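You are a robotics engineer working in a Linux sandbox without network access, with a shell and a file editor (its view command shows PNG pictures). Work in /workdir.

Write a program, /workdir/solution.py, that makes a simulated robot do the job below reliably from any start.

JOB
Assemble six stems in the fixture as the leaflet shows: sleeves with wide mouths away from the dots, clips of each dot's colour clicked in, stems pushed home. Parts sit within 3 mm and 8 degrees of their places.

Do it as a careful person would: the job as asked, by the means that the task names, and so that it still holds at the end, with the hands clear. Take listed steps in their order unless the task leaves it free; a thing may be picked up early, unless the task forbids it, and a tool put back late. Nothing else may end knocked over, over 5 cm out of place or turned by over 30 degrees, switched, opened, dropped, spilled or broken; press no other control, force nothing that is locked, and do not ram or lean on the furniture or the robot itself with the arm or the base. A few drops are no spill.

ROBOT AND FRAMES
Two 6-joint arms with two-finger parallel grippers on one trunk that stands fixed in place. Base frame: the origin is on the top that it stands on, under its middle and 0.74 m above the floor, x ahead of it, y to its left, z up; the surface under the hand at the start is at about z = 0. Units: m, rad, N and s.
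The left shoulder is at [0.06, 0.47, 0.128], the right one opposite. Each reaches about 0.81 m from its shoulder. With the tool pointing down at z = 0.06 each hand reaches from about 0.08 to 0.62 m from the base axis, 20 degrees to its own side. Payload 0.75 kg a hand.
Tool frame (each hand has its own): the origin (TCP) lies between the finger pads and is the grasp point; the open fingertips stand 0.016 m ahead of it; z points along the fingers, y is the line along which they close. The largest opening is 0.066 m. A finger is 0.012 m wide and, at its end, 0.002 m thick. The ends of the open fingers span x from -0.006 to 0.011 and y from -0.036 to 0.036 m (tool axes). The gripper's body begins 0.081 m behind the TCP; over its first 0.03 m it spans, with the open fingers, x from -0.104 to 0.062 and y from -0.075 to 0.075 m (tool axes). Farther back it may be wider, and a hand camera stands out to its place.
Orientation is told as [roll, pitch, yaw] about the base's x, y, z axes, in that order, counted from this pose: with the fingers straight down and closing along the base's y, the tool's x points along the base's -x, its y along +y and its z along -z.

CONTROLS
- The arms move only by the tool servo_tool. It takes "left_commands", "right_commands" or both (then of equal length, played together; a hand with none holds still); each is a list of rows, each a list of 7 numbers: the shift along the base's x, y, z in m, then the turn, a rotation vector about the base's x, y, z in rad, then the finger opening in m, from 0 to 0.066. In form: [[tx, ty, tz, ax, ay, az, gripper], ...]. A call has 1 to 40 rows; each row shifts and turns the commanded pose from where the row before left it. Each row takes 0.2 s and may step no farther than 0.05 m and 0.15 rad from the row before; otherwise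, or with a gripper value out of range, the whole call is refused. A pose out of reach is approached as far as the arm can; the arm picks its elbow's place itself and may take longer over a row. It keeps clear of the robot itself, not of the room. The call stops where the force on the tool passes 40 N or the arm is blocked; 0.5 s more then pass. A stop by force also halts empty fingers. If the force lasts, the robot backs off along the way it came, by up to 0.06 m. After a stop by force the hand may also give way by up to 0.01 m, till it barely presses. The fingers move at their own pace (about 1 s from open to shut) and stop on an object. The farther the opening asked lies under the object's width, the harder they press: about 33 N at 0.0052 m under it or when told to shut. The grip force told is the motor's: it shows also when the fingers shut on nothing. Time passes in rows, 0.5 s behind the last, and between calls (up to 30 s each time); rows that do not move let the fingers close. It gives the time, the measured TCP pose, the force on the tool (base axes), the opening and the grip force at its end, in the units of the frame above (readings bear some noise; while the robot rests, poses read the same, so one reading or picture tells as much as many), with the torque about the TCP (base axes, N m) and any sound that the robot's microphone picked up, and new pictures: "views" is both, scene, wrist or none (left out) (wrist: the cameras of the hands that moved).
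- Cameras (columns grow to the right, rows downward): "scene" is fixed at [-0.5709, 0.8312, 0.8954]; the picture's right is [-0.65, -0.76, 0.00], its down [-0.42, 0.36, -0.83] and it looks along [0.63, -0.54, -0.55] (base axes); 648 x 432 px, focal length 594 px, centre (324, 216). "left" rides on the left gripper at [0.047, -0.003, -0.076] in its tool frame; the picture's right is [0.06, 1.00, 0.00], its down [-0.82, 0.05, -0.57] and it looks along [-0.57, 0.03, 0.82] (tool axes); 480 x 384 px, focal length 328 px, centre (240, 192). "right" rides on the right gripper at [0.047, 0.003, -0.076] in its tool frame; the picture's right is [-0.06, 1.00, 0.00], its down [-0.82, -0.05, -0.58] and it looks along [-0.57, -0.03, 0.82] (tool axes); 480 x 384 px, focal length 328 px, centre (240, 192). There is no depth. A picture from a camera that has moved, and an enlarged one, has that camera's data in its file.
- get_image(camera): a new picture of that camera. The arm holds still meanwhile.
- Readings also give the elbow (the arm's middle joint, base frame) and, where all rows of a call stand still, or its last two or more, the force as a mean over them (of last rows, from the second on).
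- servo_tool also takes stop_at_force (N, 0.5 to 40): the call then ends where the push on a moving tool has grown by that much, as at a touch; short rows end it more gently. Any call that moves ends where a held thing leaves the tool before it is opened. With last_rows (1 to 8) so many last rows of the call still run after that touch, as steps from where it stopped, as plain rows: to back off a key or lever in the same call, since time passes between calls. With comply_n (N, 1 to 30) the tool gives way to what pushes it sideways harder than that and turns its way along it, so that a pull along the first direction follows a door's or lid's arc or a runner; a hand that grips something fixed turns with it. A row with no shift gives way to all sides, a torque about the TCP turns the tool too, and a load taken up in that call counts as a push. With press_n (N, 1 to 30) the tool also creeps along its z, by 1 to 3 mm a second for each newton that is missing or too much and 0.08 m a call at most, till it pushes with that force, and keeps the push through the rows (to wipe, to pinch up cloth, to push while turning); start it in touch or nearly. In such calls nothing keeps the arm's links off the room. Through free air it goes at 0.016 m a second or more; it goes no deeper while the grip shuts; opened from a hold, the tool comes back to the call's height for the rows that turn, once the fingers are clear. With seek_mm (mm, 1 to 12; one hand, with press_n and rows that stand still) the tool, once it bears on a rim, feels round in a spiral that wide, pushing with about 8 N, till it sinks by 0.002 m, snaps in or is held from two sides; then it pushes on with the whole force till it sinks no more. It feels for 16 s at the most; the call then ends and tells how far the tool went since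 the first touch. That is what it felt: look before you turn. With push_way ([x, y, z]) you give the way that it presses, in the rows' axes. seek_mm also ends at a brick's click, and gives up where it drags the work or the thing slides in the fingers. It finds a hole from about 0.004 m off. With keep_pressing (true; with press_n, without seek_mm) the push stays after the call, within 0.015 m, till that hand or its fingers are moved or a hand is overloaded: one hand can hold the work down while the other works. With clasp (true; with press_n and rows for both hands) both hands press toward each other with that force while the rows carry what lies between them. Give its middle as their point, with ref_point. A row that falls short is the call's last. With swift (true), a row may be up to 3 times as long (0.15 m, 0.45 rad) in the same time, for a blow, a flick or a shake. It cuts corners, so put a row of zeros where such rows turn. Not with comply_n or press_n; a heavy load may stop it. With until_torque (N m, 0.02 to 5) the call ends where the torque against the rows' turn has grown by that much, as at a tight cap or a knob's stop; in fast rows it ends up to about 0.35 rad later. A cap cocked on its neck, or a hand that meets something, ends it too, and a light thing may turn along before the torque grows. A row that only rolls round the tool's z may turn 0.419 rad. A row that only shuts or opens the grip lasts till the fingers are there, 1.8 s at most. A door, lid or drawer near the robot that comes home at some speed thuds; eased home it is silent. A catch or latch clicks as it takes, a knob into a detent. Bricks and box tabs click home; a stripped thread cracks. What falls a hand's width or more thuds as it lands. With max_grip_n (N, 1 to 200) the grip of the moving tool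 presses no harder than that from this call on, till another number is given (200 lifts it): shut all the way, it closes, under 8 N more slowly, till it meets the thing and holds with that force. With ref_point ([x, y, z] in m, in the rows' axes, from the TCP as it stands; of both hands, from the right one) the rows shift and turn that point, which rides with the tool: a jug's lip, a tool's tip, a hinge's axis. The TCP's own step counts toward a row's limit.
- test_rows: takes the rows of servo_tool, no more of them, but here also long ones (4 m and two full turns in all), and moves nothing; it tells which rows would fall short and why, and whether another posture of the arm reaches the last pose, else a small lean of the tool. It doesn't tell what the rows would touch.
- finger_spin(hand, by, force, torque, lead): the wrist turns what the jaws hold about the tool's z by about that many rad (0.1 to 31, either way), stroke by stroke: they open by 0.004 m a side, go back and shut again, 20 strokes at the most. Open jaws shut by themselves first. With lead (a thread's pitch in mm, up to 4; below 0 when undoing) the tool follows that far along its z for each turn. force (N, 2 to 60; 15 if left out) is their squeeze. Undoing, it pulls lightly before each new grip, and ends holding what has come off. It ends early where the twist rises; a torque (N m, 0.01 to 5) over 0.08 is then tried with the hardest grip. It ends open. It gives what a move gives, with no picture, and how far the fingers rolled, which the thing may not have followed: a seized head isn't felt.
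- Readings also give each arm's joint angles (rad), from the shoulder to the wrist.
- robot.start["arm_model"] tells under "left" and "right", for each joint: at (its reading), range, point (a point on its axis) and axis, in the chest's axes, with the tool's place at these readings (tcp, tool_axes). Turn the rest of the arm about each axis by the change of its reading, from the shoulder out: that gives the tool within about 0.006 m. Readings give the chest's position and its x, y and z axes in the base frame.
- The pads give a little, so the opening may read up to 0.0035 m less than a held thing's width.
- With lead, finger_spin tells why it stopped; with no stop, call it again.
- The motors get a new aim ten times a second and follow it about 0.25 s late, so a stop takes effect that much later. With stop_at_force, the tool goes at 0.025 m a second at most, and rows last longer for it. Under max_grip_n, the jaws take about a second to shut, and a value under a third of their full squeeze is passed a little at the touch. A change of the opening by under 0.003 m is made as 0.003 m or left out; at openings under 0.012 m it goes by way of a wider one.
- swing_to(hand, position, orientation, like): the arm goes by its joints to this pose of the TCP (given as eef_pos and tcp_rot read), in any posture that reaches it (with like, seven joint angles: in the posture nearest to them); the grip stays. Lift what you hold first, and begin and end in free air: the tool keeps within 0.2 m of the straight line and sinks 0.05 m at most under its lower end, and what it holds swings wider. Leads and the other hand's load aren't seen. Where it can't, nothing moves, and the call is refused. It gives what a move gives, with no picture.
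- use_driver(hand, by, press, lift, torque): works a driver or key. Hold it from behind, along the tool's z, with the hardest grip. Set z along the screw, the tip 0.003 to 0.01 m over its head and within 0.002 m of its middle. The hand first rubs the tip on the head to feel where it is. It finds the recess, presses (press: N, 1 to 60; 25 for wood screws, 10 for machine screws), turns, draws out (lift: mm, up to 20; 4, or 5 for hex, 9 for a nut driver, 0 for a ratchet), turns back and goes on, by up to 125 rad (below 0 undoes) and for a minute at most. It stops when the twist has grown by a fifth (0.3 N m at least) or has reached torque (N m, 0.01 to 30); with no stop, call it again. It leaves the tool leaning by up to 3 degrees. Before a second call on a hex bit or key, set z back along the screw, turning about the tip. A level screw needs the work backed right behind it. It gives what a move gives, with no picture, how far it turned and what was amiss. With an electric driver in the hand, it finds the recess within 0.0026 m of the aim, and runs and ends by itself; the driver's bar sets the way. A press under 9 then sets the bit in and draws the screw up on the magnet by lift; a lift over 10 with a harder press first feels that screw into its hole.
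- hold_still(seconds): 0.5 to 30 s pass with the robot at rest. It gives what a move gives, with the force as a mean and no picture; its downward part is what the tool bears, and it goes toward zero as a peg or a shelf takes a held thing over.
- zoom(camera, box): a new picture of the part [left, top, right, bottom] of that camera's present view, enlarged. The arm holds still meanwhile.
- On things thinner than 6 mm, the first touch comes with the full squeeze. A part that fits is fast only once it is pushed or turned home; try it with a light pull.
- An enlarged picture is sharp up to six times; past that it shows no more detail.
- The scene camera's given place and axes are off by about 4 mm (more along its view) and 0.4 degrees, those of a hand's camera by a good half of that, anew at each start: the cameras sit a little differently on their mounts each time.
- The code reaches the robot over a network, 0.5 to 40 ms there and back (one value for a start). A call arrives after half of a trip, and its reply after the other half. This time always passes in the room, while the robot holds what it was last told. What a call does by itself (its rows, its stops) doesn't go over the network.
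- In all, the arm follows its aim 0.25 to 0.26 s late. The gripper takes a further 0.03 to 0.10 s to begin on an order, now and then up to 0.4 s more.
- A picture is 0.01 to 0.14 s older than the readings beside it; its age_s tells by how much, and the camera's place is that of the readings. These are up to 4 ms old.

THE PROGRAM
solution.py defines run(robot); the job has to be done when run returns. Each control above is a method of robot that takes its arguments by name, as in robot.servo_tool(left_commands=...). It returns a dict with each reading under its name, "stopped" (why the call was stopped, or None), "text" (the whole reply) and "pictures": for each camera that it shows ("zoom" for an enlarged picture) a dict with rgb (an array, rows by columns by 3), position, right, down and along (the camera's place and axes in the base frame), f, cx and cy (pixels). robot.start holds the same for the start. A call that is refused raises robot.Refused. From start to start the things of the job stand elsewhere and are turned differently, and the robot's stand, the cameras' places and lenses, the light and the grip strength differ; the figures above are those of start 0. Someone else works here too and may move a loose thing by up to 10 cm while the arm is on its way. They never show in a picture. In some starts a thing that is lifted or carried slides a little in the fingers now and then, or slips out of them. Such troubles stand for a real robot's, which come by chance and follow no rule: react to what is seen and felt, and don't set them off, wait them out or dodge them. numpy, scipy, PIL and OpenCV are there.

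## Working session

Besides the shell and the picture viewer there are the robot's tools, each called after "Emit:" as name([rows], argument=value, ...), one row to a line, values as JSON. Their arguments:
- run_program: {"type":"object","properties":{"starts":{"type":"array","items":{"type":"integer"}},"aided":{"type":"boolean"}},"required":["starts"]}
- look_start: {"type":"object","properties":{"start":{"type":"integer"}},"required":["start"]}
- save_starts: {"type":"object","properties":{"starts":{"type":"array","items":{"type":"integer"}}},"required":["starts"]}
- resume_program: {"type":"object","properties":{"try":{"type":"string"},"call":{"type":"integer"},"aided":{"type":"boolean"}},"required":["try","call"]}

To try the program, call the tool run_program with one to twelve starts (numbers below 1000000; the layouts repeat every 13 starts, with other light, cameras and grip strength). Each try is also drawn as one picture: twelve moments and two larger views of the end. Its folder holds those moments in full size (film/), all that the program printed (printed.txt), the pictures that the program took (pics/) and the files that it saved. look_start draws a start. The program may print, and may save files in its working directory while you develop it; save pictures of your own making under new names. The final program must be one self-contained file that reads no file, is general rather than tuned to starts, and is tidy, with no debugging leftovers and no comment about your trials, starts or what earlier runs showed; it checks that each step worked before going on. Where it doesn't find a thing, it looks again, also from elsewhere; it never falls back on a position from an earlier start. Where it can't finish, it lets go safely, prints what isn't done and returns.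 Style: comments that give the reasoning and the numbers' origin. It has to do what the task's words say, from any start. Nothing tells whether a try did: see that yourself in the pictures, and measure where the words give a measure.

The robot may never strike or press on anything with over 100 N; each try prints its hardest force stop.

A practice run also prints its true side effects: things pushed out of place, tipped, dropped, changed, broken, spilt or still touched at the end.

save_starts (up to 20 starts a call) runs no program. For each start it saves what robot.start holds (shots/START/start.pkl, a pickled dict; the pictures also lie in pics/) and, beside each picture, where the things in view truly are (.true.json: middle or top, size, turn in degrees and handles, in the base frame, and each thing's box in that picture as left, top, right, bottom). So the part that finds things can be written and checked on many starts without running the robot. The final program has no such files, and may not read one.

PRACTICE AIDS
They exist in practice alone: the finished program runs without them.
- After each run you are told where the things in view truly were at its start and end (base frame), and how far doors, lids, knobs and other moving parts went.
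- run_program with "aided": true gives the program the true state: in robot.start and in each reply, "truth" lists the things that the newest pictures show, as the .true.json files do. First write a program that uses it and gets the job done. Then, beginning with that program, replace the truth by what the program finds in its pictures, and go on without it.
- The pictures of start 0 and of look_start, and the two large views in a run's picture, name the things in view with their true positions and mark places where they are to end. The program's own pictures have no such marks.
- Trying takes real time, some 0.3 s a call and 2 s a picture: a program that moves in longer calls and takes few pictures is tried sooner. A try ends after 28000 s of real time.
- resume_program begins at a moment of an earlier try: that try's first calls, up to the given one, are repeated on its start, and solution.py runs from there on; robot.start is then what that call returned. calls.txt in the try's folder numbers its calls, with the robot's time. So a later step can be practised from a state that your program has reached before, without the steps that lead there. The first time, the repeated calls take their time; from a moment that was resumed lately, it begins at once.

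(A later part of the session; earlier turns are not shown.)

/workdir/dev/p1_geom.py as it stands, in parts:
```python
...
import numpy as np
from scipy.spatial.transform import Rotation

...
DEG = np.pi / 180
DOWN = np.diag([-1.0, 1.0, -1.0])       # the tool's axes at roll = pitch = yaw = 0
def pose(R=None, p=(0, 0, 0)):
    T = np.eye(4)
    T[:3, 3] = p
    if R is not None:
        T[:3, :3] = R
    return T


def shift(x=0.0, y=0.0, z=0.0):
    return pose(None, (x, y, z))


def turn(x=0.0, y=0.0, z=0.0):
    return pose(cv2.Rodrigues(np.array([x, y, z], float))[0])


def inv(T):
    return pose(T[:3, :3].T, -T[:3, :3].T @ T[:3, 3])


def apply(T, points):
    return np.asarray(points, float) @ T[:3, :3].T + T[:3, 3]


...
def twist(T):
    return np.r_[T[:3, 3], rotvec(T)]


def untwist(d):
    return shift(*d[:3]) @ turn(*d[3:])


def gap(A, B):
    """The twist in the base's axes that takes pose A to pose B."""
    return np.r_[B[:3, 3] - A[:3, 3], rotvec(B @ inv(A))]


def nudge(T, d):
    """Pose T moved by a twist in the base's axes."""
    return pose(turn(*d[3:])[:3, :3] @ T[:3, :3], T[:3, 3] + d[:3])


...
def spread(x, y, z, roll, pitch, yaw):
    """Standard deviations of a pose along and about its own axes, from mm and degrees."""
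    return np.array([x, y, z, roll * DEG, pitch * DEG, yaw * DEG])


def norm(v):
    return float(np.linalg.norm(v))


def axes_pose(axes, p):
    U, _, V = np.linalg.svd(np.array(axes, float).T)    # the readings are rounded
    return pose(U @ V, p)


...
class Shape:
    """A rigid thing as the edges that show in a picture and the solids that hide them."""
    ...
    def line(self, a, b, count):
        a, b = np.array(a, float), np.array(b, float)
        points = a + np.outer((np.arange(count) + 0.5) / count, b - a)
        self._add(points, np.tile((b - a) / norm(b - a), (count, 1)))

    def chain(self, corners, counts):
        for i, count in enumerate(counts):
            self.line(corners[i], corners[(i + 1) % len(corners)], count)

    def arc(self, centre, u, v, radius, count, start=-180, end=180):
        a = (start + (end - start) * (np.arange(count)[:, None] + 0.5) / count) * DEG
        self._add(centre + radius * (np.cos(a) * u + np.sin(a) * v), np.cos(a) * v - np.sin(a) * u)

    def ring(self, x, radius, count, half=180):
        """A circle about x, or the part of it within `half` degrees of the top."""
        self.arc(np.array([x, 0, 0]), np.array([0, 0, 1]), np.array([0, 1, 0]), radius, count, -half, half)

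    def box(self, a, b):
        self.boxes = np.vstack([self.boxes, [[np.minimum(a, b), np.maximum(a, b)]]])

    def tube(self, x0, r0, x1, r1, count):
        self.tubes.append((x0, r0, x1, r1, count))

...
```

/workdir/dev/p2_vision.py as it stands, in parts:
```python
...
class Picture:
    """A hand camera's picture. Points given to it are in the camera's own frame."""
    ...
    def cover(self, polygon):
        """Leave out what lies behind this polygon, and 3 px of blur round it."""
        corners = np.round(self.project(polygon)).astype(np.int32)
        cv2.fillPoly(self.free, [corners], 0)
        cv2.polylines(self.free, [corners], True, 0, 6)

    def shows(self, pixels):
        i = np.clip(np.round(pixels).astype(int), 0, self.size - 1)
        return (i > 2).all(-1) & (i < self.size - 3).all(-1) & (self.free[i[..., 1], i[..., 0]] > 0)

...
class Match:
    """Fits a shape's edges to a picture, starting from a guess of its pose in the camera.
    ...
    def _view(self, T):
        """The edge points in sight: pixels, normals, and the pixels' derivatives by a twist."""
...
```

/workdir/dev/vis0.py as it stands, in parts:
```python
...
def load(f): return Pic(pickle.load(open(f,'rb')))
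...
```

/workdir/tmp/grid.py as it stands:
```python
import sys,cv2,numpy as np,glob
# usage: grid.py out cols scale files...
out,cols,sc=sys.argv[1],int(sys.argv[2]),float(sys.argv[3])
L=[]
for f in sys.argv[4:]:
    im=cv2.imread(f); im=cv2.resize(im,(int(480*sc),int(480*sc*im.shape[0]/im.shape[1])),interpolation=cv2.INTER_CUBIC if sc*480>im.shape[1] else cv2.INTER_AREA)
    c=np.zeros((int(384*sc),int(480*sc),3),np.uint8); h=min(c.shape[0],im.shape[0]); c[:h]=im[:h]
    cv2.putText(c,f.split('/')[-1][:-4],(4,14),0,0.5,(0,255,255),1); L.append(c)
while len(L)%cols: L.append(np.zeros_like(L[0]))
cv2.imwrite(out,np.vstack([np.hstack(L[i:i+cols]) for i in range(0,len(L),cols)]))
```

```bash
cd /workdir; cat > dev/p3_shapes.py <<'EOF'

# ----------------------------------------------------------------------------- the things
# All sizes are the things' own, measured in close-up pictures. The world is the fixture's
# frame: origin on the table under its middle, x along the row of bays, the dots towards -y.

PITCH = 48.0                                # from bay to bay
PLATE, BEAM, POSTS = 10.0, 27.6, 43.4       # heights of the fixture's three levels
DOT_Y, DOT_RADIUS = -72.0, 8.4
SLEEVE_AXIS = 12.5                          # above whatever a sleeve lies on
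POCKET = 3.0                                # the pocket's middle, along the sleeve
STEM_AXIS = 5.5                             # above the table
CLIP_ON_RACK = 20.0                         # height of a clip's middle


def bay_x(bay):
    return PITCH * (bay - 2.5)


def fixture_shape():
    shape = Shape()
    shape.box((-149.5, -99.3, 0), (149.5, 67.6, PLATE))
    shape.chain([(-149.5, -99.3, PLATE), (149.5, -99.3, PLATE), (149.5, 67.6, PLATE), (-149.5, 67.6, PLATE)],
                [50, 30, 50, 30])
    for x in map(bay_x, range(6)):
        shape.arc(np.array([x, DOT_Y, PLATE]), *np.eye(3)[:2], DOT_RADIUS, 16)
        shape.box((x - 7.9, -56, PLATE), (x + 7.9, 56, BEAM))
        for sx in (-1, 1):
            shape.line((x + sx * 7.9, -40.15, BEAM), (x + sx * 7.9, 40.15, BEAM), 16)
            for sy in (-1, 1):
                def at(across, along, z):
                    return x + sx * across, sy * along, z
                # A block under each end of the beam carries two L-shaped posts.
                shape.box(at(0, 40.15, PLATE), at(19.4, 56, BEAM))
                shape.box(at(15.15, 40.15, PLATE), at(19.4, 56, POSTS))
                shape.box(at(11.95, 51.7, PLATE), at(19.4, 56, POSTS))
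                outline = [(19.4, 56), (11.95, 56), (11.95, 51.7), (15.15, 51.7), (15.15, 40.15), (19.4, 40.15)]
                shape.chain([at(a, b, POSTS) for a, b in outline], [3, 1, 1, 4, 1, 6])
                shape.chain([at(0, 56, PLATE), at(19.4, 56, PLATE), at(19.4, 56, POSTS)], [4, 6])
                shape.chain([at(7.9, 40.15, PLATE), at(19.4, 40.15, PLATE), at(19.4, 40.15, POSTS)], [2, 6])
                shape.chain([at(0, 56, BEAM), at(11.95, 56, BEAM), at(11.95, 56, POSTS)], [3, 3])
                shape.line(at(7.9, 40.15, BEAM), at(15.15, 40.15, BEAM), 2)
    return shape


def sleeve_shape():
    """x runs from the wide mouth to the narrow one, and the clip's pocket faces up."""
    shape = Shape()
    wide, waist, narrow, rib = 13.4, 11.65, 11.95, 13.4
    near, far, floor, rails = -6.5, 12.4, 8.7, 10.85        # the pocket
    for end, radius, mouth in ((-1, wide, 9.5), (1, narrow, 8.0)):
        shape.tube(end * 51, radius - 1.3, end * 49.7, radius, 1)
        shape.ring(end * 49.7, radius, 24)
        shape.ring(end * 51, radius - 1.3, 24)
        shape.ring(end * 51, mouth, 20)
    shape.tube(-49.7, wide, -11.15, wide, 14)
    shape.tube(-11.15, waist, near, waist, 2)
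    shape.tube(far, waist, 24, waist, 0)
    shape.tube(24, narrow, 49.7, narrow, 10)
    shape.ring(-11.15, wide, 14, 80)
    shape.ring(-11.15, waist, 10, 70)
    for a, b in ((14.55, 17.1), (21.3, 23.95)):
        shape.tube(a, rib, b, rib, 0)
        shape.ring(a, rib, 12, 75)
        shape.ring(b, rib, 12, 75)
    shape.box((near, -8, -8), (far, 8, floor))
    for x in (near, far):
        shape.ring(x, waist, 6, 30)
        shape.line((x, -6.4, floor), (x, 6.4, floor), 5)
    for s in (-1, 1):
        for a, b in ((-13.9, -11.3), (14.55, 17.1), (21.3, 23.95)):     # lugs at the sides
            shape.box((a, 0, -3.3), (b, s * 16.55, 3.3))
            shape.chain([(a, s * 13, 3.3), (a, s * 16.55, 3.3), (b, s * 16.55, 3.3), (b, s * 13, 3.3)], [2, 2, 2])
            for x in (a, b):
                shape.chain([(x, s * 16.55, 3.3), (x, s * 16.55, -3.3), (x, s * 13, -3.3)], [2, 2])
        shape.box((near, s * 6.4, 0), (far, s * 8.2, rails))
        shape.chain([(near, s * 6.4, rails), (far, s * 6.4, rails), (far, s * 8.2, rails), (near, s * 8.2, rails)],
                    [8, 1, 8, 1])
        shape.line((near, s * 6.4, floor), (far, s * 6.4, floor), 6)
    return shape


def stem_shape():
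    """x runs from the forked head to the tip; the fork's slot is upright."""
    shape = Shape()
    profile = [(108, 2.7), (106, 4.4), (-68.8, 4.4), (-72.3, 7.0), (-75.9, 5.8), (-85.8, 5.8)]
    for a, b, count in zip(profile, profile[1:], (2, 45, 2, 2, 4)):
        shape.tube(*a, *b, count)
    shape.ring(108, 2.7, 10)
    shape.ring(106, 4.4, 12)
    shape.ring(-72.3, 7.0, 8, 90)
    for a, b, y0, y1, z, counts in ((-85.8, -92.9, -8.2, 8.2, 5.0, [2, 6, 2, 6]),       # the collar
                                    (-92.9, -108, 2.9, 7.25, 4.8, [5, 2, 5]),           # the prongs
                                    (-92.9, -108, -2.9, -7.25, 4.8, [5, 2, 5])):
        shape.box((a, y0, -z), (b, y1, z))
        for s in (-1, 1):
            shape.chain([(a, y0, s * z), (b, y0, s * z), (b, y1, s * z), (a, y1, s * z)], counts)
        for y in (y0, y1):
            shape.line((b, y, -z), (b, y, z), 3)
    return shape


def clip_shape():
    """A frame that is open towards +x, where its roller sits."""
    shape = Shape()
    x, y, z, inner, back = 8.5, 5.4, 3.5, 3.7, -5.4
    shape.box((-x, -y, -z), (back, y, z))
    shape.box((-x, -y, -z), (2, y, -1))
    shape.chain([(x, inner, z), (x, y, z), (-x, y, z), (-x, -y, z), (x, -y, z), (x, -inner, z), (back, -inner, z),
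                 (back, inner, z)], [1, 10, 7, 10, 1, 8, 5, 8])
    shape.line((-x, -y, -z), (-x, y, -z), 7)
    for s in (-1, 1):
        shape.box((-x, s * inner, -z), (x, s * y, z))
        shape.chain([(-x, s * y, z), (-x, s * y, -z), (x, s * y, -z), (x, s * y, z)], [4, 10, 4])
        shape.chain([(x, s * y, -z), (x, s * inner, -z), (x, s * inner, z)], [1, 4])
    return shape


def leaflet_shape():
    """The origin is the middle of its foot; it leans back by 30 degrees."""
    shape = Shape()
    shape.chain([(0, 210, 0), (151, 210, 263), (151, -210, 263), (0, -210, 0)], [40] * 4)
    return shape


def finger_shape(opening):
    """The fingers' sharp outlines in the hand's frame."""
    shape = Shape()
    for s in (-1, 1):
        y = opening / 2
        shape.chain([(-18, s * (y + 5.03), -50), (-4.97, s * y, 0), (4.97, s * y, 0), (4.97, s * (y + 1.78), 0),
                     (9.92, s * (y + 13), -25)], [25, 10, 2, 16])
    return shape


def finger_shadows(opening):
    """Two polygons in the hand's frame that cover all that the camera sees of the fingers."""
    outline = np.array([(-23, 7, -70), (-5, 0, 0), (5, 0, 0), (5, 1.8, 0), (14, 21, -44), (15, 70, -44), (-23, 70, -70)])
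    return [(outline + (0, opening / 2, 0)) * (1, s, 1) for s in (-1, 1)]


FIXTURE, SLEEVE, STEM, CLIP, LEAFLET = fixture_shape(), sleeve_shape(), stem_shape(), clip_shape(), leaflet_shape()
EOF
cat > dev/p4_arm.py <<'EOF'

# ----------------------------------------------------------------------------- the arms
# The hand's frame has the tool's axes, with its origin between the fingertips.

FINGERTIPS = shift(3.8, 0, 16)
MOUNTS = {      # the cameras in the hand's frame, from the robot's description
    "left": shift(43.2, -2.76, -91.5) @ turn(*np.array([-28.1, -26.43, 83.63]) * DEG),
    "right": shift(43.2, 2.76, -91.5) @ turn(*np.array([-26.86, -28.55, 90.23]) * DEG)}
JOINTS = [0, 1, 3, 4, 5, 6]     # of the seven readings; the third is a dummy

# The readings are off by several degrees and millimetres. A Kalman filter learns why from
# every picture of a known thing. Its parts, with their standard deviations beforehand:
OFFSETS, SAG, WRIST, STAND, LOCAL = slice(0, 6), slice(6, 8), slice(8, 14), slice(14, 20), slice(20, 26)
DOUBT = np.r_[np.array([1.5, 1, 1, 2.5, 2.5, 2.5]) * DEG,    # each joint's zero
              np.array([1.0, 1.0]) * DEG,                    # shoulder and elbow at full stretch
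              spread(2, 2, 2, 1, 1, 1),                      # the hand on its wrist
              spread(1, 1, 2, 0.1, 0.1, 0.1),                # the arm's base in the world
              spread(0.6, 0.6, 0.8, 0.15, 0.15, 0.15)]       # the rest, which varies with posture


def hand_pose(x=0.0, y=0.0, z=0.0, yaw=0.0, pitch=0.0, roll=0.0):
    """Fingers down, the camera looking along `yaw`; a positive pitch tips its view down."""
    return shift(x, y, z) @ turn(z=yaw) @ turn(y=pitch) @ turn(x=roll) @ pose(DOWN)


class Arm:
    def __init__(self, robot, side):
        self.robot, self.side = robot, side
        model, chest = robot.start["arm_model"][side], np.array(robot.start["chest position"])
        self.axes = np.array([np.array(model["axis"][j]) / norm(model["axis"][j]) for j in JOINTS])
        self.pivots = (np.array(model["point"])[JOINTS] + chest) * 1000
        self.limits = np.array(model["range"])[JOINTS]
        self.home_q = np.array(model["at"])[JOINTS]
        self.home = axes_pose(model["tool_axes"], (np.array(model["tcp"]) + chest) * 1000)
        self.mount = MOUNTS[side]
        self.base = np.eye(4)               # the robot's base frame in the world
        self.state, self.doubt = np.zeros(26), np.diag(DOUBT ** 2)
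        self.opening = 66.0                 # as last ordered
        self.q = self.home_q
        self.sounds = []
        self._note(robot.start)

    # ---- where the hand is

    def _note(self, reply):
        side = self.side
        q = np.array(reply[side + "_joint angles"])[JOINTS]
        # What the model can't explain fades over about half a radian of joint travel.
        keep = np.ones(26)
        keep[LOCAL] = np.exp(-norm(q - self.q) / 0.6)
        self.state = self.state * keep
        self.doubt = self.doubt * np.outer(keep, keep) + np.diag((1 - keep ** 2) * DOUBT ** 2)
        self.q = q
        R = Rotation.from_euler("xyz", reply[side + "_tcp_rot"]).as_matrix() @ DOWN
        # The pose is read more finely than the joints, so the difference is carried along.
        self.finer = gap(self._chain(q)[0], pose(R, np.array(reply[side + "_eef_pos"]) * 1000))
        self.width = reply[side + "_gripper_width"] * 1000
        self.force = self.base[:3, :3] @ reply[side + "_force"]

    def _chain(self, q):
        """The tool's pose in the base frame for these joint angles, and its Jacobian."""
        R, p, axes, pivots = np.eye(3), np.zeros(3), [], []
        for axis, pivot, angle in zip(self.axes, self.pivots, q - self.home_q):
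            axes.append(R @ axis)
            pivots.append(R @ pivot + p)
            R = R @ cv2.Rodrigues(axis * angle)[0]
            p = pivots[-1] - R @ pivot
        tool = pose(R, p) @ self.home
        return tool, np.vstack([np.cross(axes, tool[:3, 3] - pivots).T, np.transpose(axes)])

    def _true(self, q, state):
        """The hand's pose in the world when the joints read q."""
        bent = q + state[OFFSETS]
        bent[1:3] -= state[SAG] * self._chain(q)[1][2, 1:3] / 600      # by the weight's lever
        tool = nudge(self._chain(bent)[0], self.finer)
        return nudge(untwist(state[STAND]) @ self.base @ tool @ FINGERTIPS @ untwist(state[WRIST]), state[LOCAL])

    @property
    def hand(self):
        return self._true(self.q, self.state)

    @property
    def camera(self):
        return self.hand @ self.mount

    @property
    def shoulder(self):
        return apply(untwist(self.state[STAND]) @ self.base, self.pivots[1])

    def anchor(self, fixture):
        """Make the fixture, roughly found at this pose in the base frame, the world's origin."""
        self.base = inv(fixture)
        self.doubt[STAND, STAND] += np.diag(spread(25, 25, 0, 0, 0, 4) ** 2)

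    def joints_for(self, hand, near=None):
        """The joint readings that put the hand at this pose, or None. Without `near`, the
        search starts with the elbow up and the wrist's last joint in mid range."""
        q = near
        if near is None:
            here, there = apply(inv(self.base), hand[:3, 3]) - self.pivots[1], self.home[:3, 3] - self.pivots[1]
            swing = np.angle(complex(*here[:2]) / complex(*there[:2])) * self.axes[0, 2]
            q = np.array([self.home_q[0] + swing, 0.3, 1.5, 0, 1.35, 0])
            q[5] = twist(inv(self._true(q, self.state)) @ hand)[5] * np.sign(self.axes[5] @ self.home[:3, 2])
        for _ in range(25):
            error = gap(inv(self.base) @ self._true(q, self.state) @ inv(FINGERTIPS), inv(self.base) @ hand @ inv(FINGERTIPS))
            if norm(error[:3]) < 0.03 and norm(error[3:]) < 2e-4:
                q = np.r_[q[:5], np.angle(np.exp(1j * q[5]))]
                return q if (q > self.limits[:, 0]).all() and (q < self.limits[:, 1]).all() else None
            step = np.linalg.solve(self._chain(q + self.state[OFFSETS])[1], error)
            q = q + step / max(1, np.abs(step).max() / 0.4)
            if q[2] < 0.1:      # the elbow is straight: out of reach
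                return None
        return None

    # ---- looking

    def picture(self):
        picture = Picture(self.robot.get_image(camera=self.side)["pictures"][self.side])
        for polygon in finger_shadows(self.width):
            picture.cover(apply(inv(self.mount), polygon))
        return picture

    def find_mount(self):
        """The camera sits a little differently each time; the open fingers show how."""
        picture = Picture(self.robot.get_image(camera=self.side)["pictures"][self.side])
        match = Match(picture, finger_shape(self.width), inv(MOUNTS[self.side]),
                      np.diag(spread(2.5, 2, 3, 0.3, 0.3, 0.3) ** 2))
        if match.score > 0.6:
            self.mount = inv(match.pose)
        return match.score > 0.6

    def locate(self, picture, shape, guess, loose, blockers=(), enough=0.45):
        """Look for a thing near the guess (a pose in the world; `loose` is its spread).
        Returns its pose, or None. What the picture tells beyond that goes to the filter."""
        def seen(x):
            return inv(self._true(self.q, self.state + x[:26]) @ self.mount) @ guess @ untwist(x[26:])
        expected = seen(np.zeros(32))
        slopes = np.array([twist(inv(expected) @ seen(d)) for d in np.eye(32) * 1e-4]).T / 1e-4
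        doubt = block_diag(self.doubt, np.diag(loose ** 2))
        joint = slopes @ doubt @ slopes.T + np.diag(spread(0.1, 0.1, 0.1, 0.03, 0.03, 0.03) ** 2)
        view = inv(self.camera)
        match = Match(picture, shape, expected, joint, [(s, view @ T) for s, T in blockers])
        if match.score < enough or match.seen < 25:
            return None
        gain, x = doubt @ slopes.T @ np.linalg.inv(joint), np.zeros(32)
        for _ in range(3):
            x = gain @ (twist(inv(seen(x)) @ match.pose) + slopes @ x)
        shrink = match.information @ np.linalg.inv(np.eye(6) + joint @ match.information)
        self.doubt = (doubt - doubt @ slopes.T @ shrink @ slopes @ doubt)[:26, :26]
        self.state = self.state + x[:26]
        return guess @ untwist(x[26:])

    def locate_held(self, picture, shape, guess, loose, enough=0.4):
        """The same for a thing between the fingers; poses are in the hand's frame."""
        match = Match(picture, shape, inv(self.mount) @ guess, np.diag(loose ** 2))
        return self.mount @ match.pose if match.score >= enough and match.seen >= 20 else None

    # ---- moving

    def _rows(self, q0, q1, pace):
        """A straight line for the tool, turned as the joints would turn it, so that the
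        wrist goes round the way that it can. `pace` is in mm a row."""
        first, last = self._chain(q0)[0], self._chain(q1)[0]
        count = int(max(norm(last[:3, 3] - first[:3, 3]) / pace, np.abs(q1 - q0).max() / 0.2)) + 1
        while True:
            path = [pose(self._chain(q0 + t * (q1 - q0))[0][:3, :3], first[:3, 3] + t * (last[:3, 3] - first[:3, 3]))
                    for t in np.linspace(0, 1, count + 1)]
            steps = np.array([gap(a, b) for a, b in zip(path, path[1:])])
            if np.linalg.norm(steps[:, 3:], axis=1).max() < 0.145:      # the controls allow 0.15
                return [self._row(step) for step in steps]
            count += 1 + count // 10

    def _row(self, step=np.zeros(6)):
        return [*map(float, step[:3] / 1000), *map(float, step[3:]), self.opening / 1000]

    def _send(self, rows, **options):
        for i in range(0, len(rows), 40):
            reply = self.robot.servo_tool(**{self.side + "_commands": rows[i:i + 40]}, views="none", **options)
            self._note(reply)
            self.reply = reply
            if reply["stopped"]:
                return False
        return True

    def go(self, hand, pace=45.0, **options):
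        """Move by the difference between where the hand is and this pose."""
        q = self.joints_for(hand, self.q if norm(gap(self.hand, hand)[3:]) < 0.5 else None)
        return q is not None and self._send(self._rows(self.q, q, pace), **options)

    def settle(self, hand, within, tries=6, pace=20.0):
        """Soft joints with friction stop short, so go again until the hand is close enough.
        `within` holds the tolerances across the table and in height."""
        for attempt in range(tries + 1):
            error = gap(self.hand, hand)
            if norm(error[:2]) < within[0] and abs(error[2]) < within[1] and norm(error[3:]) < 1.5 * DEG:
                return True
            if attempt == tries or not self.go(nudge(self.hand, error * (1 if attempt < 2 else 0.7)), pace):
                return False

    def grip(self, opening, **options):
        """Open or shut. A row that only changes the grip lasts until the fingers are there."""
        self.opening = float(opening)
        self._send([self._row(), self._row()], **options)
EOF
sed -i 's/^from scipy.spatial.transform import Rotation/from scipy.linalg import block_diag\nfrom scipy.spatial.transform import Rotation/' dev/p1_geom.py
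cat > dev/hooks.py <<'EOF'

# ============================== development hooks
import pickle, time, sys, os
np.set_printoptions(suppress=True, linewidth=220, precision=2)
_log = open('log.txt', 'a', buffering=1)
DBG = dict(calls=0, pics=0, clock=0, truth=None, save=True)
def log(*a): print(f"[{DBG['calls']} {DBG['clock']:.0f}s]", *a, file=_log)
def fmt(T):
    e = Rotation.from_matrix(T[:3, :3]).as_euler('xyz') / DEG
    return f"({T[0,3]:.1f},{T[1,3]:.1f},{T[2,3]:.1f}|{e[0]:.1f},{e[1]:.1f},{e[2]:.1f})"
def fmh(T): return fmt(T @ pose(DOWN))
class Spy:
    def __init__(s, r): s.r = r; s.start = r.start; s.Refused = r.Refused
    def __getattr__(s, n):
        f = getattr(s.r, n)
        def g(**k):
            DBG['calls'] += 1; r = f(**k); DBG['clock'] = r.get('clock', DBG['clock'])
            if r.get('truth'): DBG['truth'] = r['truth']
            if n == 'servo_tool':
                h = 'left' if 'left_commands' in k else 'right'; rows = np.array(k[h + '_commands'])
                ex = {a: b for a, b in r.items() if not (a.startswith(('left_', 'right_', 'chest')) or a.endswith('z of') or a in ('clock', 'text', 'pictures', 'truth', 'arm_model') or b is None)}
                log(' ', h[0], len(rows), (rows[:, :3].sum(0) * 1000).round(1), f"g{rows[-1,6]*1000:.0f}", {a: b for a, b in k.items() if 'commands' not in a and a != 'views'} or '', '->', (np.array(r[h + '_eef_pos']) * 1000).round(1), 'F', r[h + '_force'], f"w{r[h+'_gripper_width']*1000:.1f}", ex or '')
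            return r
        return g
_pinit = Picture.__init__
def _pi(s, data):
    _pinit(s, data); DBG['pics'] += 1; s.n = DBG['calls']; s.data = data; s.over = None
Picture.__init__ = _pi
_minit = Match.__init__
NAMES = {id(FIXTURE): 'fix', id(SLEEVE): 'sleeve', id(STEM): 'stem', id(CLIP): 'clip', id(LEAFLET): 'leaf'}
def _mi(s, picture, shape, guess, cov, blockers=()):
    t = time.time(); _minit(s, picture, shape, guess, cov, blockers); name = NAMES.get(id(shape), 'other')
    d = twist(inv(guess) @ s.pose); d[3:] /= DEG
    log(f"   match {name} pic{picture.n} score {s.score:.2f} n {s.seen} d {d.round(1)} {time.time()-t:.2f}s")
    if DBG['save']:
        if picture.over is None:
            picture.over = cv2.resize(cv2.convertScaleAbs(picture.rgb, alpha=1.35), None, fx=2, fy=2, interpolation=cv2.INTER_CUBIC); picture.ms = []
        px = s._view(s.pose)[0]
        for u in ((px[picture.shows(px)] + .5) * 2 - .5).round().astype(int): picture.over[u[1]:u[1] + 2, u[0]:u[0] + 2] = dict(fix=(0, 255, 255), sleeve=(255, 255, 0)).get(name, (255, 255, 255))
        os.makedirs('o', exist_ok=True); cv2.imwrite(f'o/{picture.n}.jpg', picture.over[..., ::-1])
        picture.ms.append(dict(name=name, guess=guess, cov=cov, pose=s.pose, score=s.score, blockers=[(NAMES.get(id(a)), b) for a, b in blockers]))
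        pickle.dump(dict(data={k: v for k, v in picture.data.items() if k != 'rgb'}, png=cv2.imencode('.png', picture.rgb)[1], free=np.packbits(picture.free), ms=picture.ms, arm=getattr(picture, 'arm', None)), open(f'o/{picture.n}.pkl', 'wb'))
Match.__init__ = _mi
_apic = Arm.picture
def _ap(s, *a, **k):
    p = _apic(s, *a, **k); p.arm = dict(side=s.side, hand=s.hand, mount=s.mount, q=s.q, width=s.width); return p
Arm.picture = _ap
def snap(arm, name, box=None):
    r = arm.robot.get_image(camera=arm.side) if box is None else arm.robot.zoom(camera=arm.side, box=box)
    cv2.imwrite(name + '.png', list(r['pictures'].values())[0]['rgb'][..., ::-1])
def truth(kind): return [t for t in DBG['truth'] if kind in t['name']]
def tpose(t): return shift(*np.array(t['centre']) * 1000) @ turn(z=t['yaw'] * DEG)
def save_arms(arms, name, **more):
    log('CHECKPOINT', name, DBG['calls'])
    pickle.dump(([{k: v for k, v in a.__dict__.items() if k not in ('robot', 'reply')} for a in arms], more, DBG['calls']), open(name + '.ck', 'wb'))
def load_arms(robot, f):
    ds, more, DBG['calls'] = pickle.load(open(f, 'rb')); out = []
    for d in ds:
        a = Arm.__new__(Arm); a.__dict__.update(d); a.robot = robot; out.append(a)
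    return out, more
EOF
cat > dev/x1.py <<'EOF'
def run(robot):
    robot = Spy(robot); R = Arm(robot, 'right'); L = Arm(robot, 'left')
    for a in (R, L): log('mount', a.find_mount(), twist(inv(MOUNTS[a.side]) @ a.mount))
    F = shift(310, 4, 0)
    for a, s in ((L, -1), (R, 1)):
        a.anchor(F)
        for H in (hand_pose(-30, -s * 160, 200, s * 90 * DEG), hand_pose(-60, -s * 80, 130, s * 30 * DEG), hand_pose(0, -s * 110, 90, s * 90 * DEG, -15 * DEG), hand_pose(-20, 0, 120, -s * 60 * DEG)):
            log('go', a.go(H), fmh(H), fmh(a.hand))
            log(a.locate(a.picture(), FIXTURE, np.eye(4), np.zeros(6)) is not None, fmh(a.hand))
        log(a.state[:8] / DEG, a.state[8:11], a.state[11:14] / DEG, a.state[14:17], a.state[17:20] / DEG)
        a.go(hand_pose(0, -s * 330, 200))
    S = inv(F) @ shift(340, -191, 12.5) @ turn(z=-87 * DEG); a = R
    for z in (110, 50):
        H = S @ hand_pose(2, 0, z - 12.5, np.pi); a.go(H); a.settle(H, (3, 4))
        S = a.locate(a.picture(), SLEEVE, S, spread(5, 5, .3, .5, .2, 3)); log('sleeve', fmt(S), fmh(a.hand))
    a.grip(45)
    H = S @ hand_pose(2, 0, -7, np.pi); a.settle(shift(z=10) @ H, (1.5, 4)); a.settle(H, (1.5, 2)); log(fmh(H), fmh(a.hand))
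    a.grip(0); held = inv(a.hand) @ S
    a.go(shift(z=60) @ a.hand); p = a.picture(); h2 = a.locate_held(p, SLEEVE, held, spread(2, 1, 2, 5, 3, 2)); log('held', fmt(pose(DOWN) @ held), fmt(pose(DOWN) @ h2)); held = h2
    seat = shift(bay_x(0), 0, BEAM + SLEEVE_AXIS) @ turn(z=-90 * DEG)
    H = shift(0, -60, 50) @ seat @ inv(held); a.go(H); a.settle(H, (3, 4)); p = a.picture()
    a.locate(p, FIXTURE, np.eye(4), np.zeros(6), [(SLEEVE, a.hand @ held)]); h2 = a.locate_held(p, SLEEVE, held, spread(1, 1, 1, 2, 1, 1)); log('held', fmt(pose(DOWN) @ h2)); held = h2
    H = shift(0, 0, 24) @ seat @ inv(held); a.go(H); a.settle(H, (1, 3)); p = a.picture()
    a.locate(p, FIXTURE, np.eye(4), np.zeros(6), [(SLEEVE, a.hand @ held)]); log('sleeve', fmt(a.hand @ held))
    save_arms([R, L], 'a', held=held)
    for z in (16, 12, 8, 4, 0, -2):
        a.go(shift(0, 0, z) @ seat @ inv(held), 4); log('sleeve', fmt(a.hand @ held))
    p = a.picture(); h2 = a.locate_held(p, SLEEVE, held, spread(1, 1, 1, 2, 1, 1)); log('held', fmt(pose(DOWN) @ h2))
    a.grip(36); a.go(shift(0, -50, 60) @ a.hand); p = a.picture()
    a.locate(p, FIXTURE, np.eye(4), np.zeros(6), [(SLEEVE, seat)]); S = a.locate(p, SLEEVE, seat, spread(2, 2, 2, 3, 2, 2), [(FIXTURE, np.eye(4))]); log('sleeve', fmt(S))
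    save_arms([R, L], 'b', S=S)
EOF
cat > dev/mk.sh <<'EOF'
#!/bin/bash
cd /workdir; cat dev/p1_geom.py dev/p2_vision.py dev/p3_shapes.py dev/p4_arm.py $(for f in "$@"; do echo dev/$f.py; done) > solution.py; python3 -m py_compile solution.py
EOF
chmod +x dev/mk.sh; dev/mk.sh hooks x1
```

```text
(no output)
```

Emit:
run_program(starts=[7], aided=true)

```text
start 7: the program crashed; ended at 57 s after 49 calls; force stops 0; side effects: none; picture: runs/010_start7/film.png
truly, at the start (base frame, m): large grey sleeve middle [0.34, -0.191, 0.013], turned -87.0 degrees; thick orange stem middle [0.214, 0.333, 0.006], turned -96.0 degrees; large grey sleeve middle [0.303, -0.414, 0.013], turned 54.0 degrees; thick orange stem middle [0.147, 0.191, 0.006], turned -97.0 degrees; large grey sleeve middle [0.426, -0.428, 0.013], turned 1.0 degrees; thick orange stem middle [0.291, 0.358, 0.006], turned -86.0 degrees; large grey sleeve middle [-0.004, -0.236, 0.013], turned 74.0 degrees; thick orange stem middle [0.34, 0.399, 0.006], turned -94.0 degrees; large grey sleeve middle [0.432, -0.166, 0.013], turned -64.0 degrees; thick orange stem middle [0.385, 0.297, 0.006], turned -89.0 degrees; large grey sleeve middle [0.473, -0.281, 0.013], turned -168.0 degrees; thick orange stem middle [0.489, 0.413, 0.006], turned -91.0 degrees; red clip middle [0.211, -0.205, 0.02], turned -96.0 degrees; blue clip middle [0.203, -0.281, 0.02], turned -96.0 degrees; green clip middle [0.194, -0.357, 0.02], turned -96.0 degrees; blue clip middle [0.198, -0.319, 0.02], turned -96.0 degrees
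truly, at the end (base frame, m): large grey sleeve middle [0.195, -0.038, 0.081], turned -45.0 degrees; thick orange stem middle [0.214, 0.333, 0.006], turned -96.0 degrees; large grey sleeve middle [0.303, -0.414, 0.013], turned 54.0 degrees; thick orange stem middle [0.147, 0.191, 0.006], turned -97.0 degrees; large grey sleeve middle [0.426, -0.428, 0.013], turned 1.0 degrees; thick orange stem middle [0.291, 0.358, 0.006], turned -86.0 degrees; large grey sleeve middle [-0.004, -0.236, 0.013], turned 74.0 degrees; thick orange stem middle [0.34, 0.399, 0.006], turned -94.0 degrees; large grey sleeve middle [0.432, -0.166, 0.013], turned -64.0 degrees; thick orange stem middle [0.385, 0.297, 0.006], turned -89.0 degrees; large grey sleeve middle [0.473, -0.281, 0.013], turned -168.0 degrees; thick orange stem middle [0.489, 0.413, 0.006], turned -91.0 degrees; red clip middle [0.211, -0.205, 0.02], turned -96.0 degrees; blue clip middle [0.203, -0.281, 0.02], turned -96.0 degrees; green clip middle [0.194, -0.357, 0.02], turned -96.0 degrees; blue clip middle [0.198, -0.319, 0.02], turned -96.0 degrees
Traceback (most recent call last):
  File "solution.py", line 748, in run
    a.locate(p, FIXTURE, np.eye(4), np.zeros(6), [(SLEEVE, seat)]); S = a.locate(p, SLEEVE, seat, spread(2, 2, 2, 3, 2, 2), [(FIXTURE, np.eye(4))]); log('sleeve', fmt(S))
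                                                                                                                                                                   ~~~^^^
  File "solution.py", line 667, in fmt
    e = Rotation.from_matrix(T[:3, :3]).as_euler('xyz') / DEG
                             ~^^^^^^^^
TypeError: 'NoneType' object is not subscriptable
```

```bash
cd /workdir; cat runs/010_start7/log.txt | cut -c1-230; cat > tmp/ov.sh <<'EOF'
#!/bin/bash
# usage: ov.sh run cols scale n1 n2 ...
r=$(ls -d /workdir/runs/$1_*); c=$2; s=$3; shift 3
python3 /workdir/tmp/grid.py /workdir/tmp/a.png $c $s $(for n in "$@"; do if [ -f $r/o/$n.jpg ]; then echo $r/o/$n.jpg; else echo $r/$n.png; fi; done)
EOF
chmod +x tmp/ov.sh; ls runs/010_start7/o
```

```text
[1 0s]    match other pic1 score 0.64 n 106 d [-2.  -0.6  3.5  0.1 -0.2 -0.1] 0.05s
[1 0s] mount True [ 0.37  0.77 -4.01  0.    0.    0.  ]
[2 0s]    match other pic2 score 0.56 n 106 d [ 0.4  2.6 -3.4  0.1  0.  -0.1] 0.05s
[2 0s] mount False [0. 0. 0. 0. 0. 0.]
[3 3s]   l 12 [-116.2 -308.1  -66.1] g66  -> [278.7 165.5 213.1] F [-3.9, 6.0, -3.7] w65.9 
[3 3s] go True (-30.0,160.0,200.0|0.0,0.0,-90.0) (-31.6,165.3,197.1|-0.9,0.2,-89.3)
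[4 3s]    match fix pic4 score 0.80 n 1025 d [-7.8 -7.7 11.  -2.1  2.4 -0.8] 1.21s
[4 3s] True (-33.9,165.7,191.3|1.5,2.3,-88.5)
[5 6s]   l 8 [-23.7 -82.2 -60.1] g66  -> [255.4  83.8 153.3] F [-4.2, 8.1, -2.4] w65.9 
[5 6s] go True (-60.0,80.0,130.0|0.0,0.0,-30.0) (-59.2,80.9,130.5|1.8,0.1,-30.8)
[6 6s]    match fix pic6 score 0.80 n 865 d [-1.1  2.8 -1.1  0.6  0.4  0.1] 0.49s
[6 6s] True (-59.0,79.6,130.4|1.6,-0.5,-30.9)
[7 9s]   l 8 [ 60.  29. -38.] g66  -> [313.1 107.1 109.7] F [5.4, -7.3, -0.4] w65.9 
[7 9s] go True (0.0,110.0,90.0|0.0,-15.0,-90.0) (-2.8,104.6,84.2|-1.9,-14.8,-89.3)
[8 9s]    match fix pic8 score 0.73 n 736 d [ 2.   2.6 -0.8 -0.1 -0.5  0.1] 0.17s
[8 9s] True (-3.9,101.9,85.2|-2.4,-14.7,-89.3)
[9 14s]   l 19 [-20.4 -98.6  33.7] g66  -> [294.9  12.5 146.9] F [-5.2, 11.4, -2.8] w65.9 
[9 14s] go True (-20.0,0.0,120.0|0.0,0.0,60.0) (-18.1,5.1,123.2|2.3,-2.2,59.4)
[10 14s]    match fix pic10 score 0.81 n 490 d [-1.3 -0.3 -0.3 -0.2 -0.1  0.2] 0.42s
[10 14s] True (-16.6,5.0,123.5|2.5,-2.3,59.2)
[10 14s] [ 0.5   0.12  0.33 -3.19 -0.29  1.25  0.21  0.01] [-0.95 -1.93  1.83] [ 0.12 -0.   -0.15] [-7.29 -4.28 -0.73] [-0.   -0.02 -0.06]
[11 17s]   l 9 [ 20.9 319.9  74.8] g66  -> [316.6 324.  228.7] F [5.2, -3.4, 1.9] w65.9 
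[12 20s]   r 12 [ 12.8 234.3 -73. ] g66  -> [ 280.6 -157.3  211. ] F [-3.9, -4.7, -3.1] w65.9 
[12 20s] go True (-30.0,-160.0,200.0|0.0,0.0,90.0) (-29.8,-165.2,195.0|1.3,0.4,89.2)
[13 20s]    match fix pic13 score 0.81 n 966 d [ 1.6  7.3  8.5  2.7  2.3 -3.6] 1.48s
[13 20s] True (-28.4,-165.6,193.1|-0.9,3.1,92.7)
[14 23s]   r 8 [-25.2  83.  -62.2] g66  -> [254.9 -73.6 148.8] F [-4.2, -7.5, -1.7] w65.9 
[14 23s] go True (-60.0,-80.0,130.0|0.0,0.0,30.0) (-60.1,-79.7,130.3|-1.9,-0.1,30.9)
[15 23s]    match fix pic15 score 0.82 n 925 d [-2.8 -1.3 -1.1 -0.2  0.5 -0.2] 0.46s
[15 23s] True (-58.1,-79.0,130.6|-1.9,-0.6,31.1)
[16 26s]   r 8 [ 59.3 -34.  -37.8] g66  -> [ 313.8 -103.5  104.9] F [5.3, 6.1, -0.7] w65.9 
[16 26s] go True (0.0,-110.0,90.0|0.0,-15.0,90.0) (-1.1,-106.3,83.7|2.0,-14.3,89.2)
[17 26s]    match fix pic17 score 0.79 n 792 d [ 0.3 -0.9  0.3 -0.   0.1 -0.1] 0.17s
[17 26s] True (-1.4,-105.5,83.3|1.9,-14.4,89.3)
[18 30s]   r 19 [-19.4 103.   34.2] g66  -> [296.4  -3.2 143.7] F [-6.0, -11.6, -3.4] w65.9 
[18 30s] go True (-20.0,0.0,120.0|0.0,0.0,-60.0) (-18.1,-3.6,125.1|-2.2,-2.3,-59.2)
[19 30s]    match fix pic19 score 0.86 n 606 d [ 0.  -0.  -0.1 -0.1 -0.2  0.1] 0.43s
[19 30s] True (-17.7,-3.7,125.3|-2.3,-2.1,-59.3)
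[19 30s] [ 0.51  0.02  0.05 -3.36  0.76 -1.61 -0.01  0.07] [-0.54  0.32  1.  ] [ 0.1   0.1  -0.26] [-7.72  7.56 -0.72] [0.03 0.02 1.12]
[20 33s]   r 9 [  16.2 -321.3   75.1] g66  -> [ 313.4 -321.5  223. ] F [4.9, 3.5, 2.3] w65.9 
[21 36s]   r 12 [ 27.7 131.3 -94.3] g66  -> [ 337.1 -194.6  126.1] F [-5.4, -5.3, -1.0] w65.9 
[22 37s]   r 1 [4.  4.4 2.6] g66  -> [ 341.  -191.   128.1] F [-4.4, -4.8, -0.7] w65.9 
[23 37s]    match sleeve pic23 score 0.72 n 266 d [-2.4 -4.6 -1.   0.3 -0.3  0.6] 0.09s
[23 37s] sleeve (25.5,-192.7,12.4|0.2,-0.1,-86.4) (30.2,-197.8,110.3|0.2,-0.2,93.6)
[24 38s]   r 2 [ -4.3   2.8 -60.6] g66  -> [ 341.1 -185.7   74.5] F [1.8, -0.7, 2.0] w65.9 
[25 39s]   r 1 [-4.4 -2.6 -6.8] g66  -> [ 337.  -188.3   66.7] F [2.2, 0.8, 3.0] w65.9 
[26 39s]    match sleeve pic26 score 0.71 n 265 d [ 0.6  0.1 -0.2  0.3 -0.2 -0.2] 0.11s
[26 39s] sleeve (25.6,-193.2,12.4|0.5,-0.2,-86.6) (25.9,-194.6,49.1|-0.4,0.1,93.7)
[27 40s]   r 2 [0. 0. 0.] g45  -> [ 336.3 -188.4   65.6] F [0.4, 0.0, 1.4] w44.9 
[28 41s]   r 2 [  1.   -0.9 -32.7] g45  -> [ 336.9 -188.8   34.1] F [1.0, 0.3, 1.8] w44.9 
[29 42s]   r 1 [  0.6  -0.7 -11.1] g45  -> [ 336.3 -189.    22.9] F [0.4, 0.6, 3.2] w44.9 
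[29 42s] (25.8,-195.2,5.4|-0.5,0.2,93.4) (24.6,-194.7,5.3|-0.5,0.2,93.4)
[30 43s]   r 2 [0. 0. 0.] g0  -> [ 336.1 -189.1   22.4] F [1.1, 1.0, 5.0] w28.1 
[31 44s]   r 2 [-0.8  0.8 60.1] g0  -> [ 331.1 -193.    70. ] F [0.2, -0.5, -4.7] w28.1 
[32 44s]    match sleeve pic32 score 0.72 n 247 d [ 0.6 -1.3 -0.   0.2 -0.1  0. ] 0.22s
[32 44s] held (1.5,-1.4,7.6|-0.0,-0.1,-179.9) (1.0,-0.1,7.6|0.2,-0.2,-179.9)
[33 46s]   r 5 [-140.2  139.5   30.6] g0  -> [194.  -53.7 106.5] F [-2.1, -7.6, -1.2] w28.1 
[34 46s]   r 1 [-3.1  0.2 -5.6] g0  -> [192.  -50.1 105.5] F [-0.5, -1.4, 1.3] w28.1 
[35 47s]   r 1 [-1.1 -3.4 -4.6] g0  -> [191.2 -52.3 102.1] F [-0.3, 1.1, 2.8] w28.1 
[36 47s]    match fix pic36 score 0.79 n 196 d [-0.1 -2.  -0.  -0.1 -0.2  0. ] 0.18s
[36 47s]    match sleeve pic36 score 0.70 n 246 d [-0.   0.1 -0.2  0.2 -0.2 -0.1] 0.06s
[36 47s] held (1.0,-0.2,7.4|0.4,-0.3,180.0)
[37 48s]   r 2 [  0.1  56.5 -27.1] g0  -> [192.4  -0.5  69.8] F [-3.0, -8.2, -0.3] w28.1 
[38 49s]   r 1 [-1.2  4.9  5.3] g0  -> [191.4   4.9  72.8] F [-1.5, -7.2, 0.1] w28.1 
[39 49s]    match fix pic39 score 0.84 n 64 d [ 0.4 -0.  -0.6 -0.1  0.1  0.1] 0.16s
[39 49s] sleeve (-120.4,0.5,62.1|-0.1,-0.0,-90.1)
[39 49s] CHECKPOINT a 39
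[40 50s]   r 2 [ 0.4 -0.5 -6. ] g0  -> [192.1   8.1  73.2] F [0.4, 1.5, 2.6] w28.1 
[40 50s] sleeve (-119.7,3.9,62.4|0.3,0.8,-90.1)
[41 51s]   r 3 [ -0.2  -3.7 -10.4] g0  -> [191.6   3.7  61.3] F [0.4, -2.4, 0.9] w28.1 
[41 51s] sleeve (-120.2,-0.6,50.6|0.2,0.2,-89.9)
[42 52s]   r 1 [ 0.3  0.7 -2.4] g0  -> [192.1   2.6  58.3] F [-1.6, -5.0, 2.3] w28.1 
[42 52s] sleeve (-119.7,-1.8,47.6|0.0,-0.4,-90.1)
[43 53s]   r 1 [-0.2  1.8 -3.5] g0  -> [191.8   2.8  54.8] F [-2.0, -7.2, 2.7] w28.1 
[43 53s] sleeve (-120.1,-1.7,44.1|0.0,-0.5,-90.1)
[44 54s]   r 2 [ 0.2  1.6 -4. ] g0  -> [191.9   4.7  52.3] F [-0.5, -5.1, 4.1] w28.1 
[44 54s] sleeve (-120.1,0.3,41.6|-0.1,-0.3,-90.2)
[45 54s]   r 1 [ 0.1 -0.4 -3.4] g0  -> [192.    4.7  51.4] F [0.9, -0.8, 10.9] w28.1 
[45 54s] sleeve (-120.0,0.3,40.6|-0.2,-0.0,-89.8)
[46 54s]    match sleeve pic46 score 0.72 n 246 d [ 0.2 -0.1  0.5 -0.1 -0.8 -0.3] 0.08s
[46 54s] held (0.8,-0.1,7.9|0.3,-1.2,179.7)
[47 56s]   r 2 [0. 0. 0.] g36  -> [191.8   7.   48.7] F [1.4, 1.4, 2.2] w36.1 
[48 57s]   r 2 [ -1.2 -49.7  60. ] g36  -> [186.6 -38.2  99.5] F [1.7, 8.8, -1.4] w36.1 
[49 57s]    match fix pic49 score 0.67 n 328 d [ 0.2 -0.5  0.1 -0.  -0.  -0. ] 0.18s
[49 57s]    match sleeve pic49 score 0.27 n 332 d [-6.  -0.2  2.   1.4  0.4  1. ] 0.23s
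1.jpg
1.pkl
10.jpg
10.pkl
13.jpg
13.pkl
15.jpg
15.pkl
17.jpg
17.pkl
19.jpg
19.pkl
2.jpg
2.pkl
23.jpg
23.pkl
26.jpg
26.pkl
32.jpg
32.pkl
36.jpg
36.pkl
39.jpg
39.pkl
4.jpg
4.pkl
46.jpg
46.pkl
49.jpg
49.pkl
6.jpg
6.pkl
8.jpg
8.pkl
```

```bash
cd /workdir; tmp/ov.sh 010 3 1.3 2 26 32 36 46 49
```

```text
(no output)
```

View /workdir/tmp/a.png

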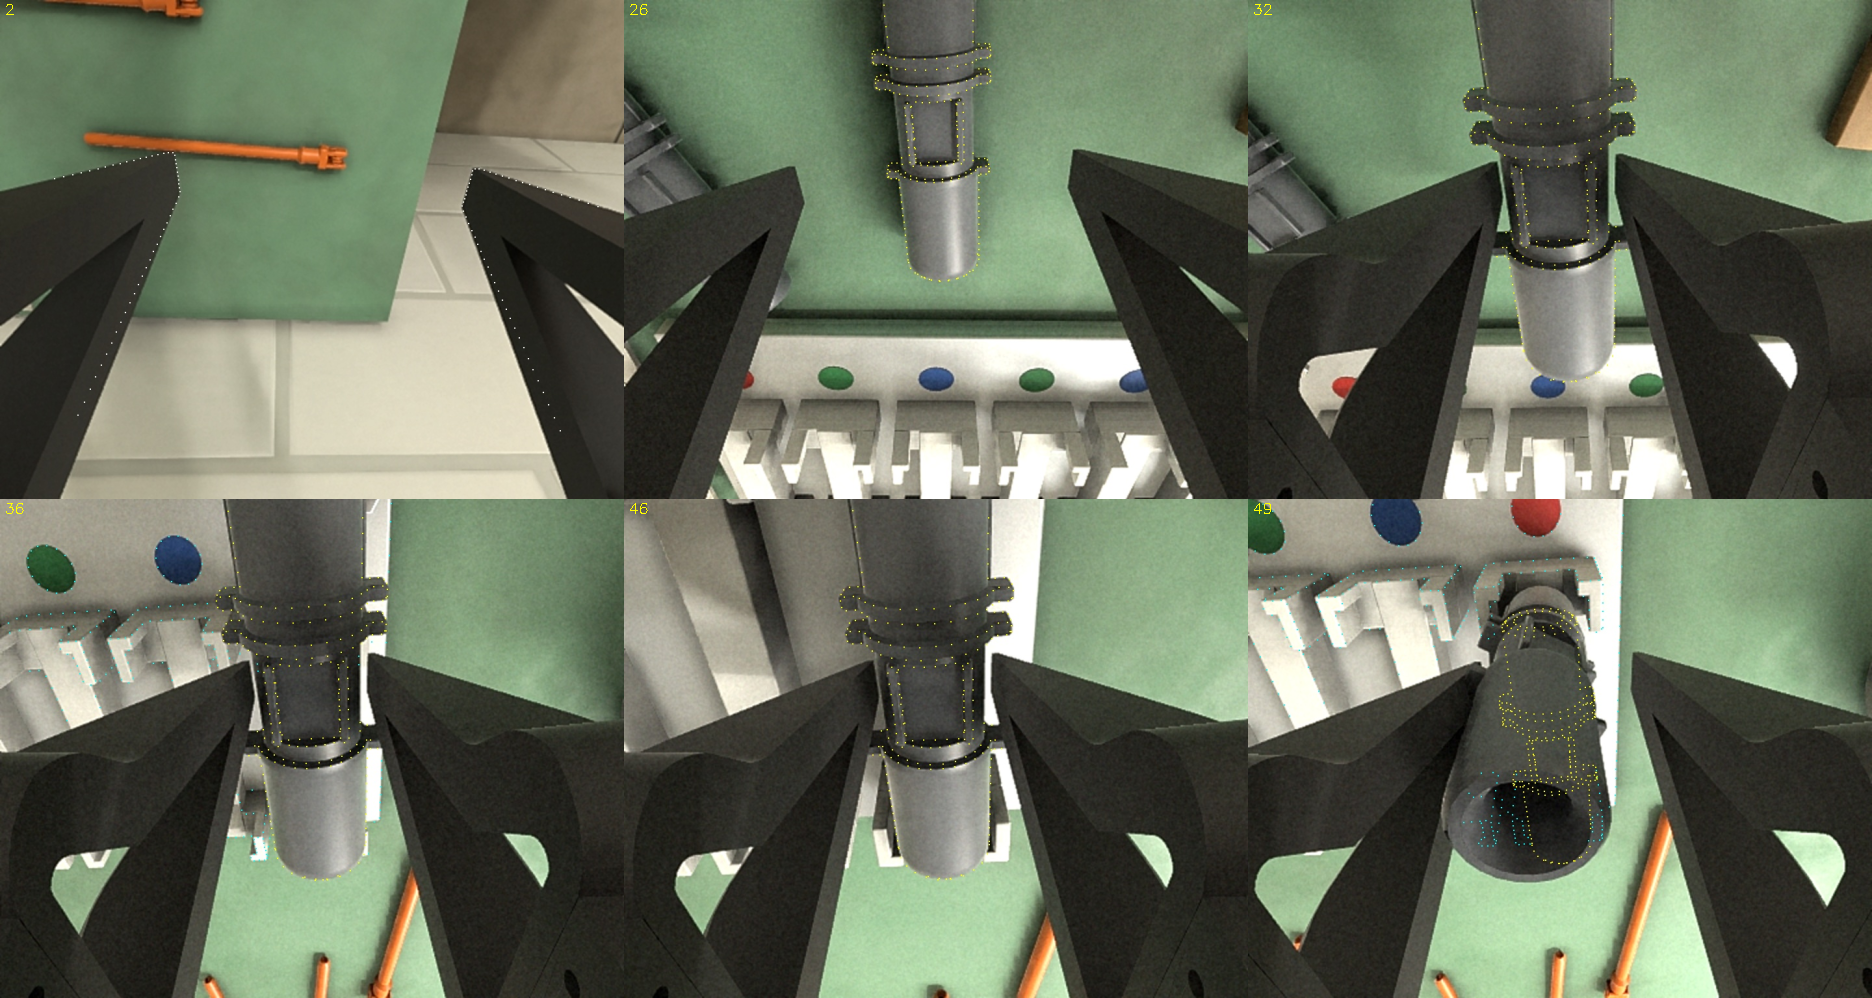

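```bash
cd /workdir; python3 dev/fingfit.py | cut -c1-200
```

```text
[65.9, 44.900000000000006, 25.0, 10.9]
med 0.09 w0=-0.02(0.02), hx=4.97(0.01), t=1.78(0.05), rx=18.00(0.09), ry=5.03(0.04), ox=4.95(0.05), oy=11.21(0.19)
('left', 0) [-5.79  0.27  2.12] [-0.1  -0.08  0.1 ]
('left', 1) [-3.54 -2.53 -1.62] [0.12 0.1  0.11]
('left', 2) [-3.61 -1.83 -0.95] [-0.07 -0.09  0.01]
('left', 3) [-6.42 -0.42  1.68] [ 0.22 -0.01  0.  ]
('left', 4) [-3.37 -1.37 -0.43] [ 0.27 -0.06  0.05]
('left', 5) [-4.25 -0.94  1.61] [-0.06  0.07  0.27]
('left', 6) [-7.28 -1.32  3.76] [ 0.1  -0.02  0.05]
('left', 7) [-4.25 -2.55  3.54] [ 0.11  0.01 -0.17]
('left', 8) [-3.71 -0.65 -2.92] [0.12 0.02 0.16]
('left', 9) [-3.44 -2.12 -3.22] [ 0.13 -0.11  0.31]
('left', 10) [-3.71  0.65  1.27] [-0.   -0.05  0.21]
('left', 11) [-4.   -0.44  0.59] [ 0.13 -0.14  0.31]
('left', 12) [-4.84  0.83 -0.11] [0.11 0.07 0.27]
('right', 0) [-5.41  0.22  0.15] [ 0.06  0.02 -0.06]
('right', 1) [-1.38 -0.21 -5.48] [-0.03 -0.03  0.01]
('right', 2) [-4.36  0.76  1.07] [-0.31  0.1  -0.01]
('right', 3) [-5.59 -0.78  1.03] [-0.03  0.06 -0.17]
('right', 4) [-2.53 -1.09  3.81] [-0.14 -0.03 -0.09]
('right', 5) [-2.12 -0.82 -1.99] [-0.07  0.13 -0.13]
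('right', 6) [-1.59  1.24 -3.73] [-0.17  0.03 -0.43]
('right', 7) [-2.21  1.07 -3.6 ] [-0.18 -0.24 -0.21]
('right', 8) [-2.2   0.28  0.37] [ 0.12 -0.01 -0.07]
('right', 9) [-2.94 -1.48 -0.19] [-0.09  0.09 -0.44]
('right', 10) [-2.92 -0.54 -0.32] [-0.11  0.06 -0.19]
('right', 11) [-4.61 -0.68  2.16] [-0.36  0.12 -0.  ]
('right', 12) [-1.96 -1.71 -1.24] [-0.04  0.14 -0.34]
```

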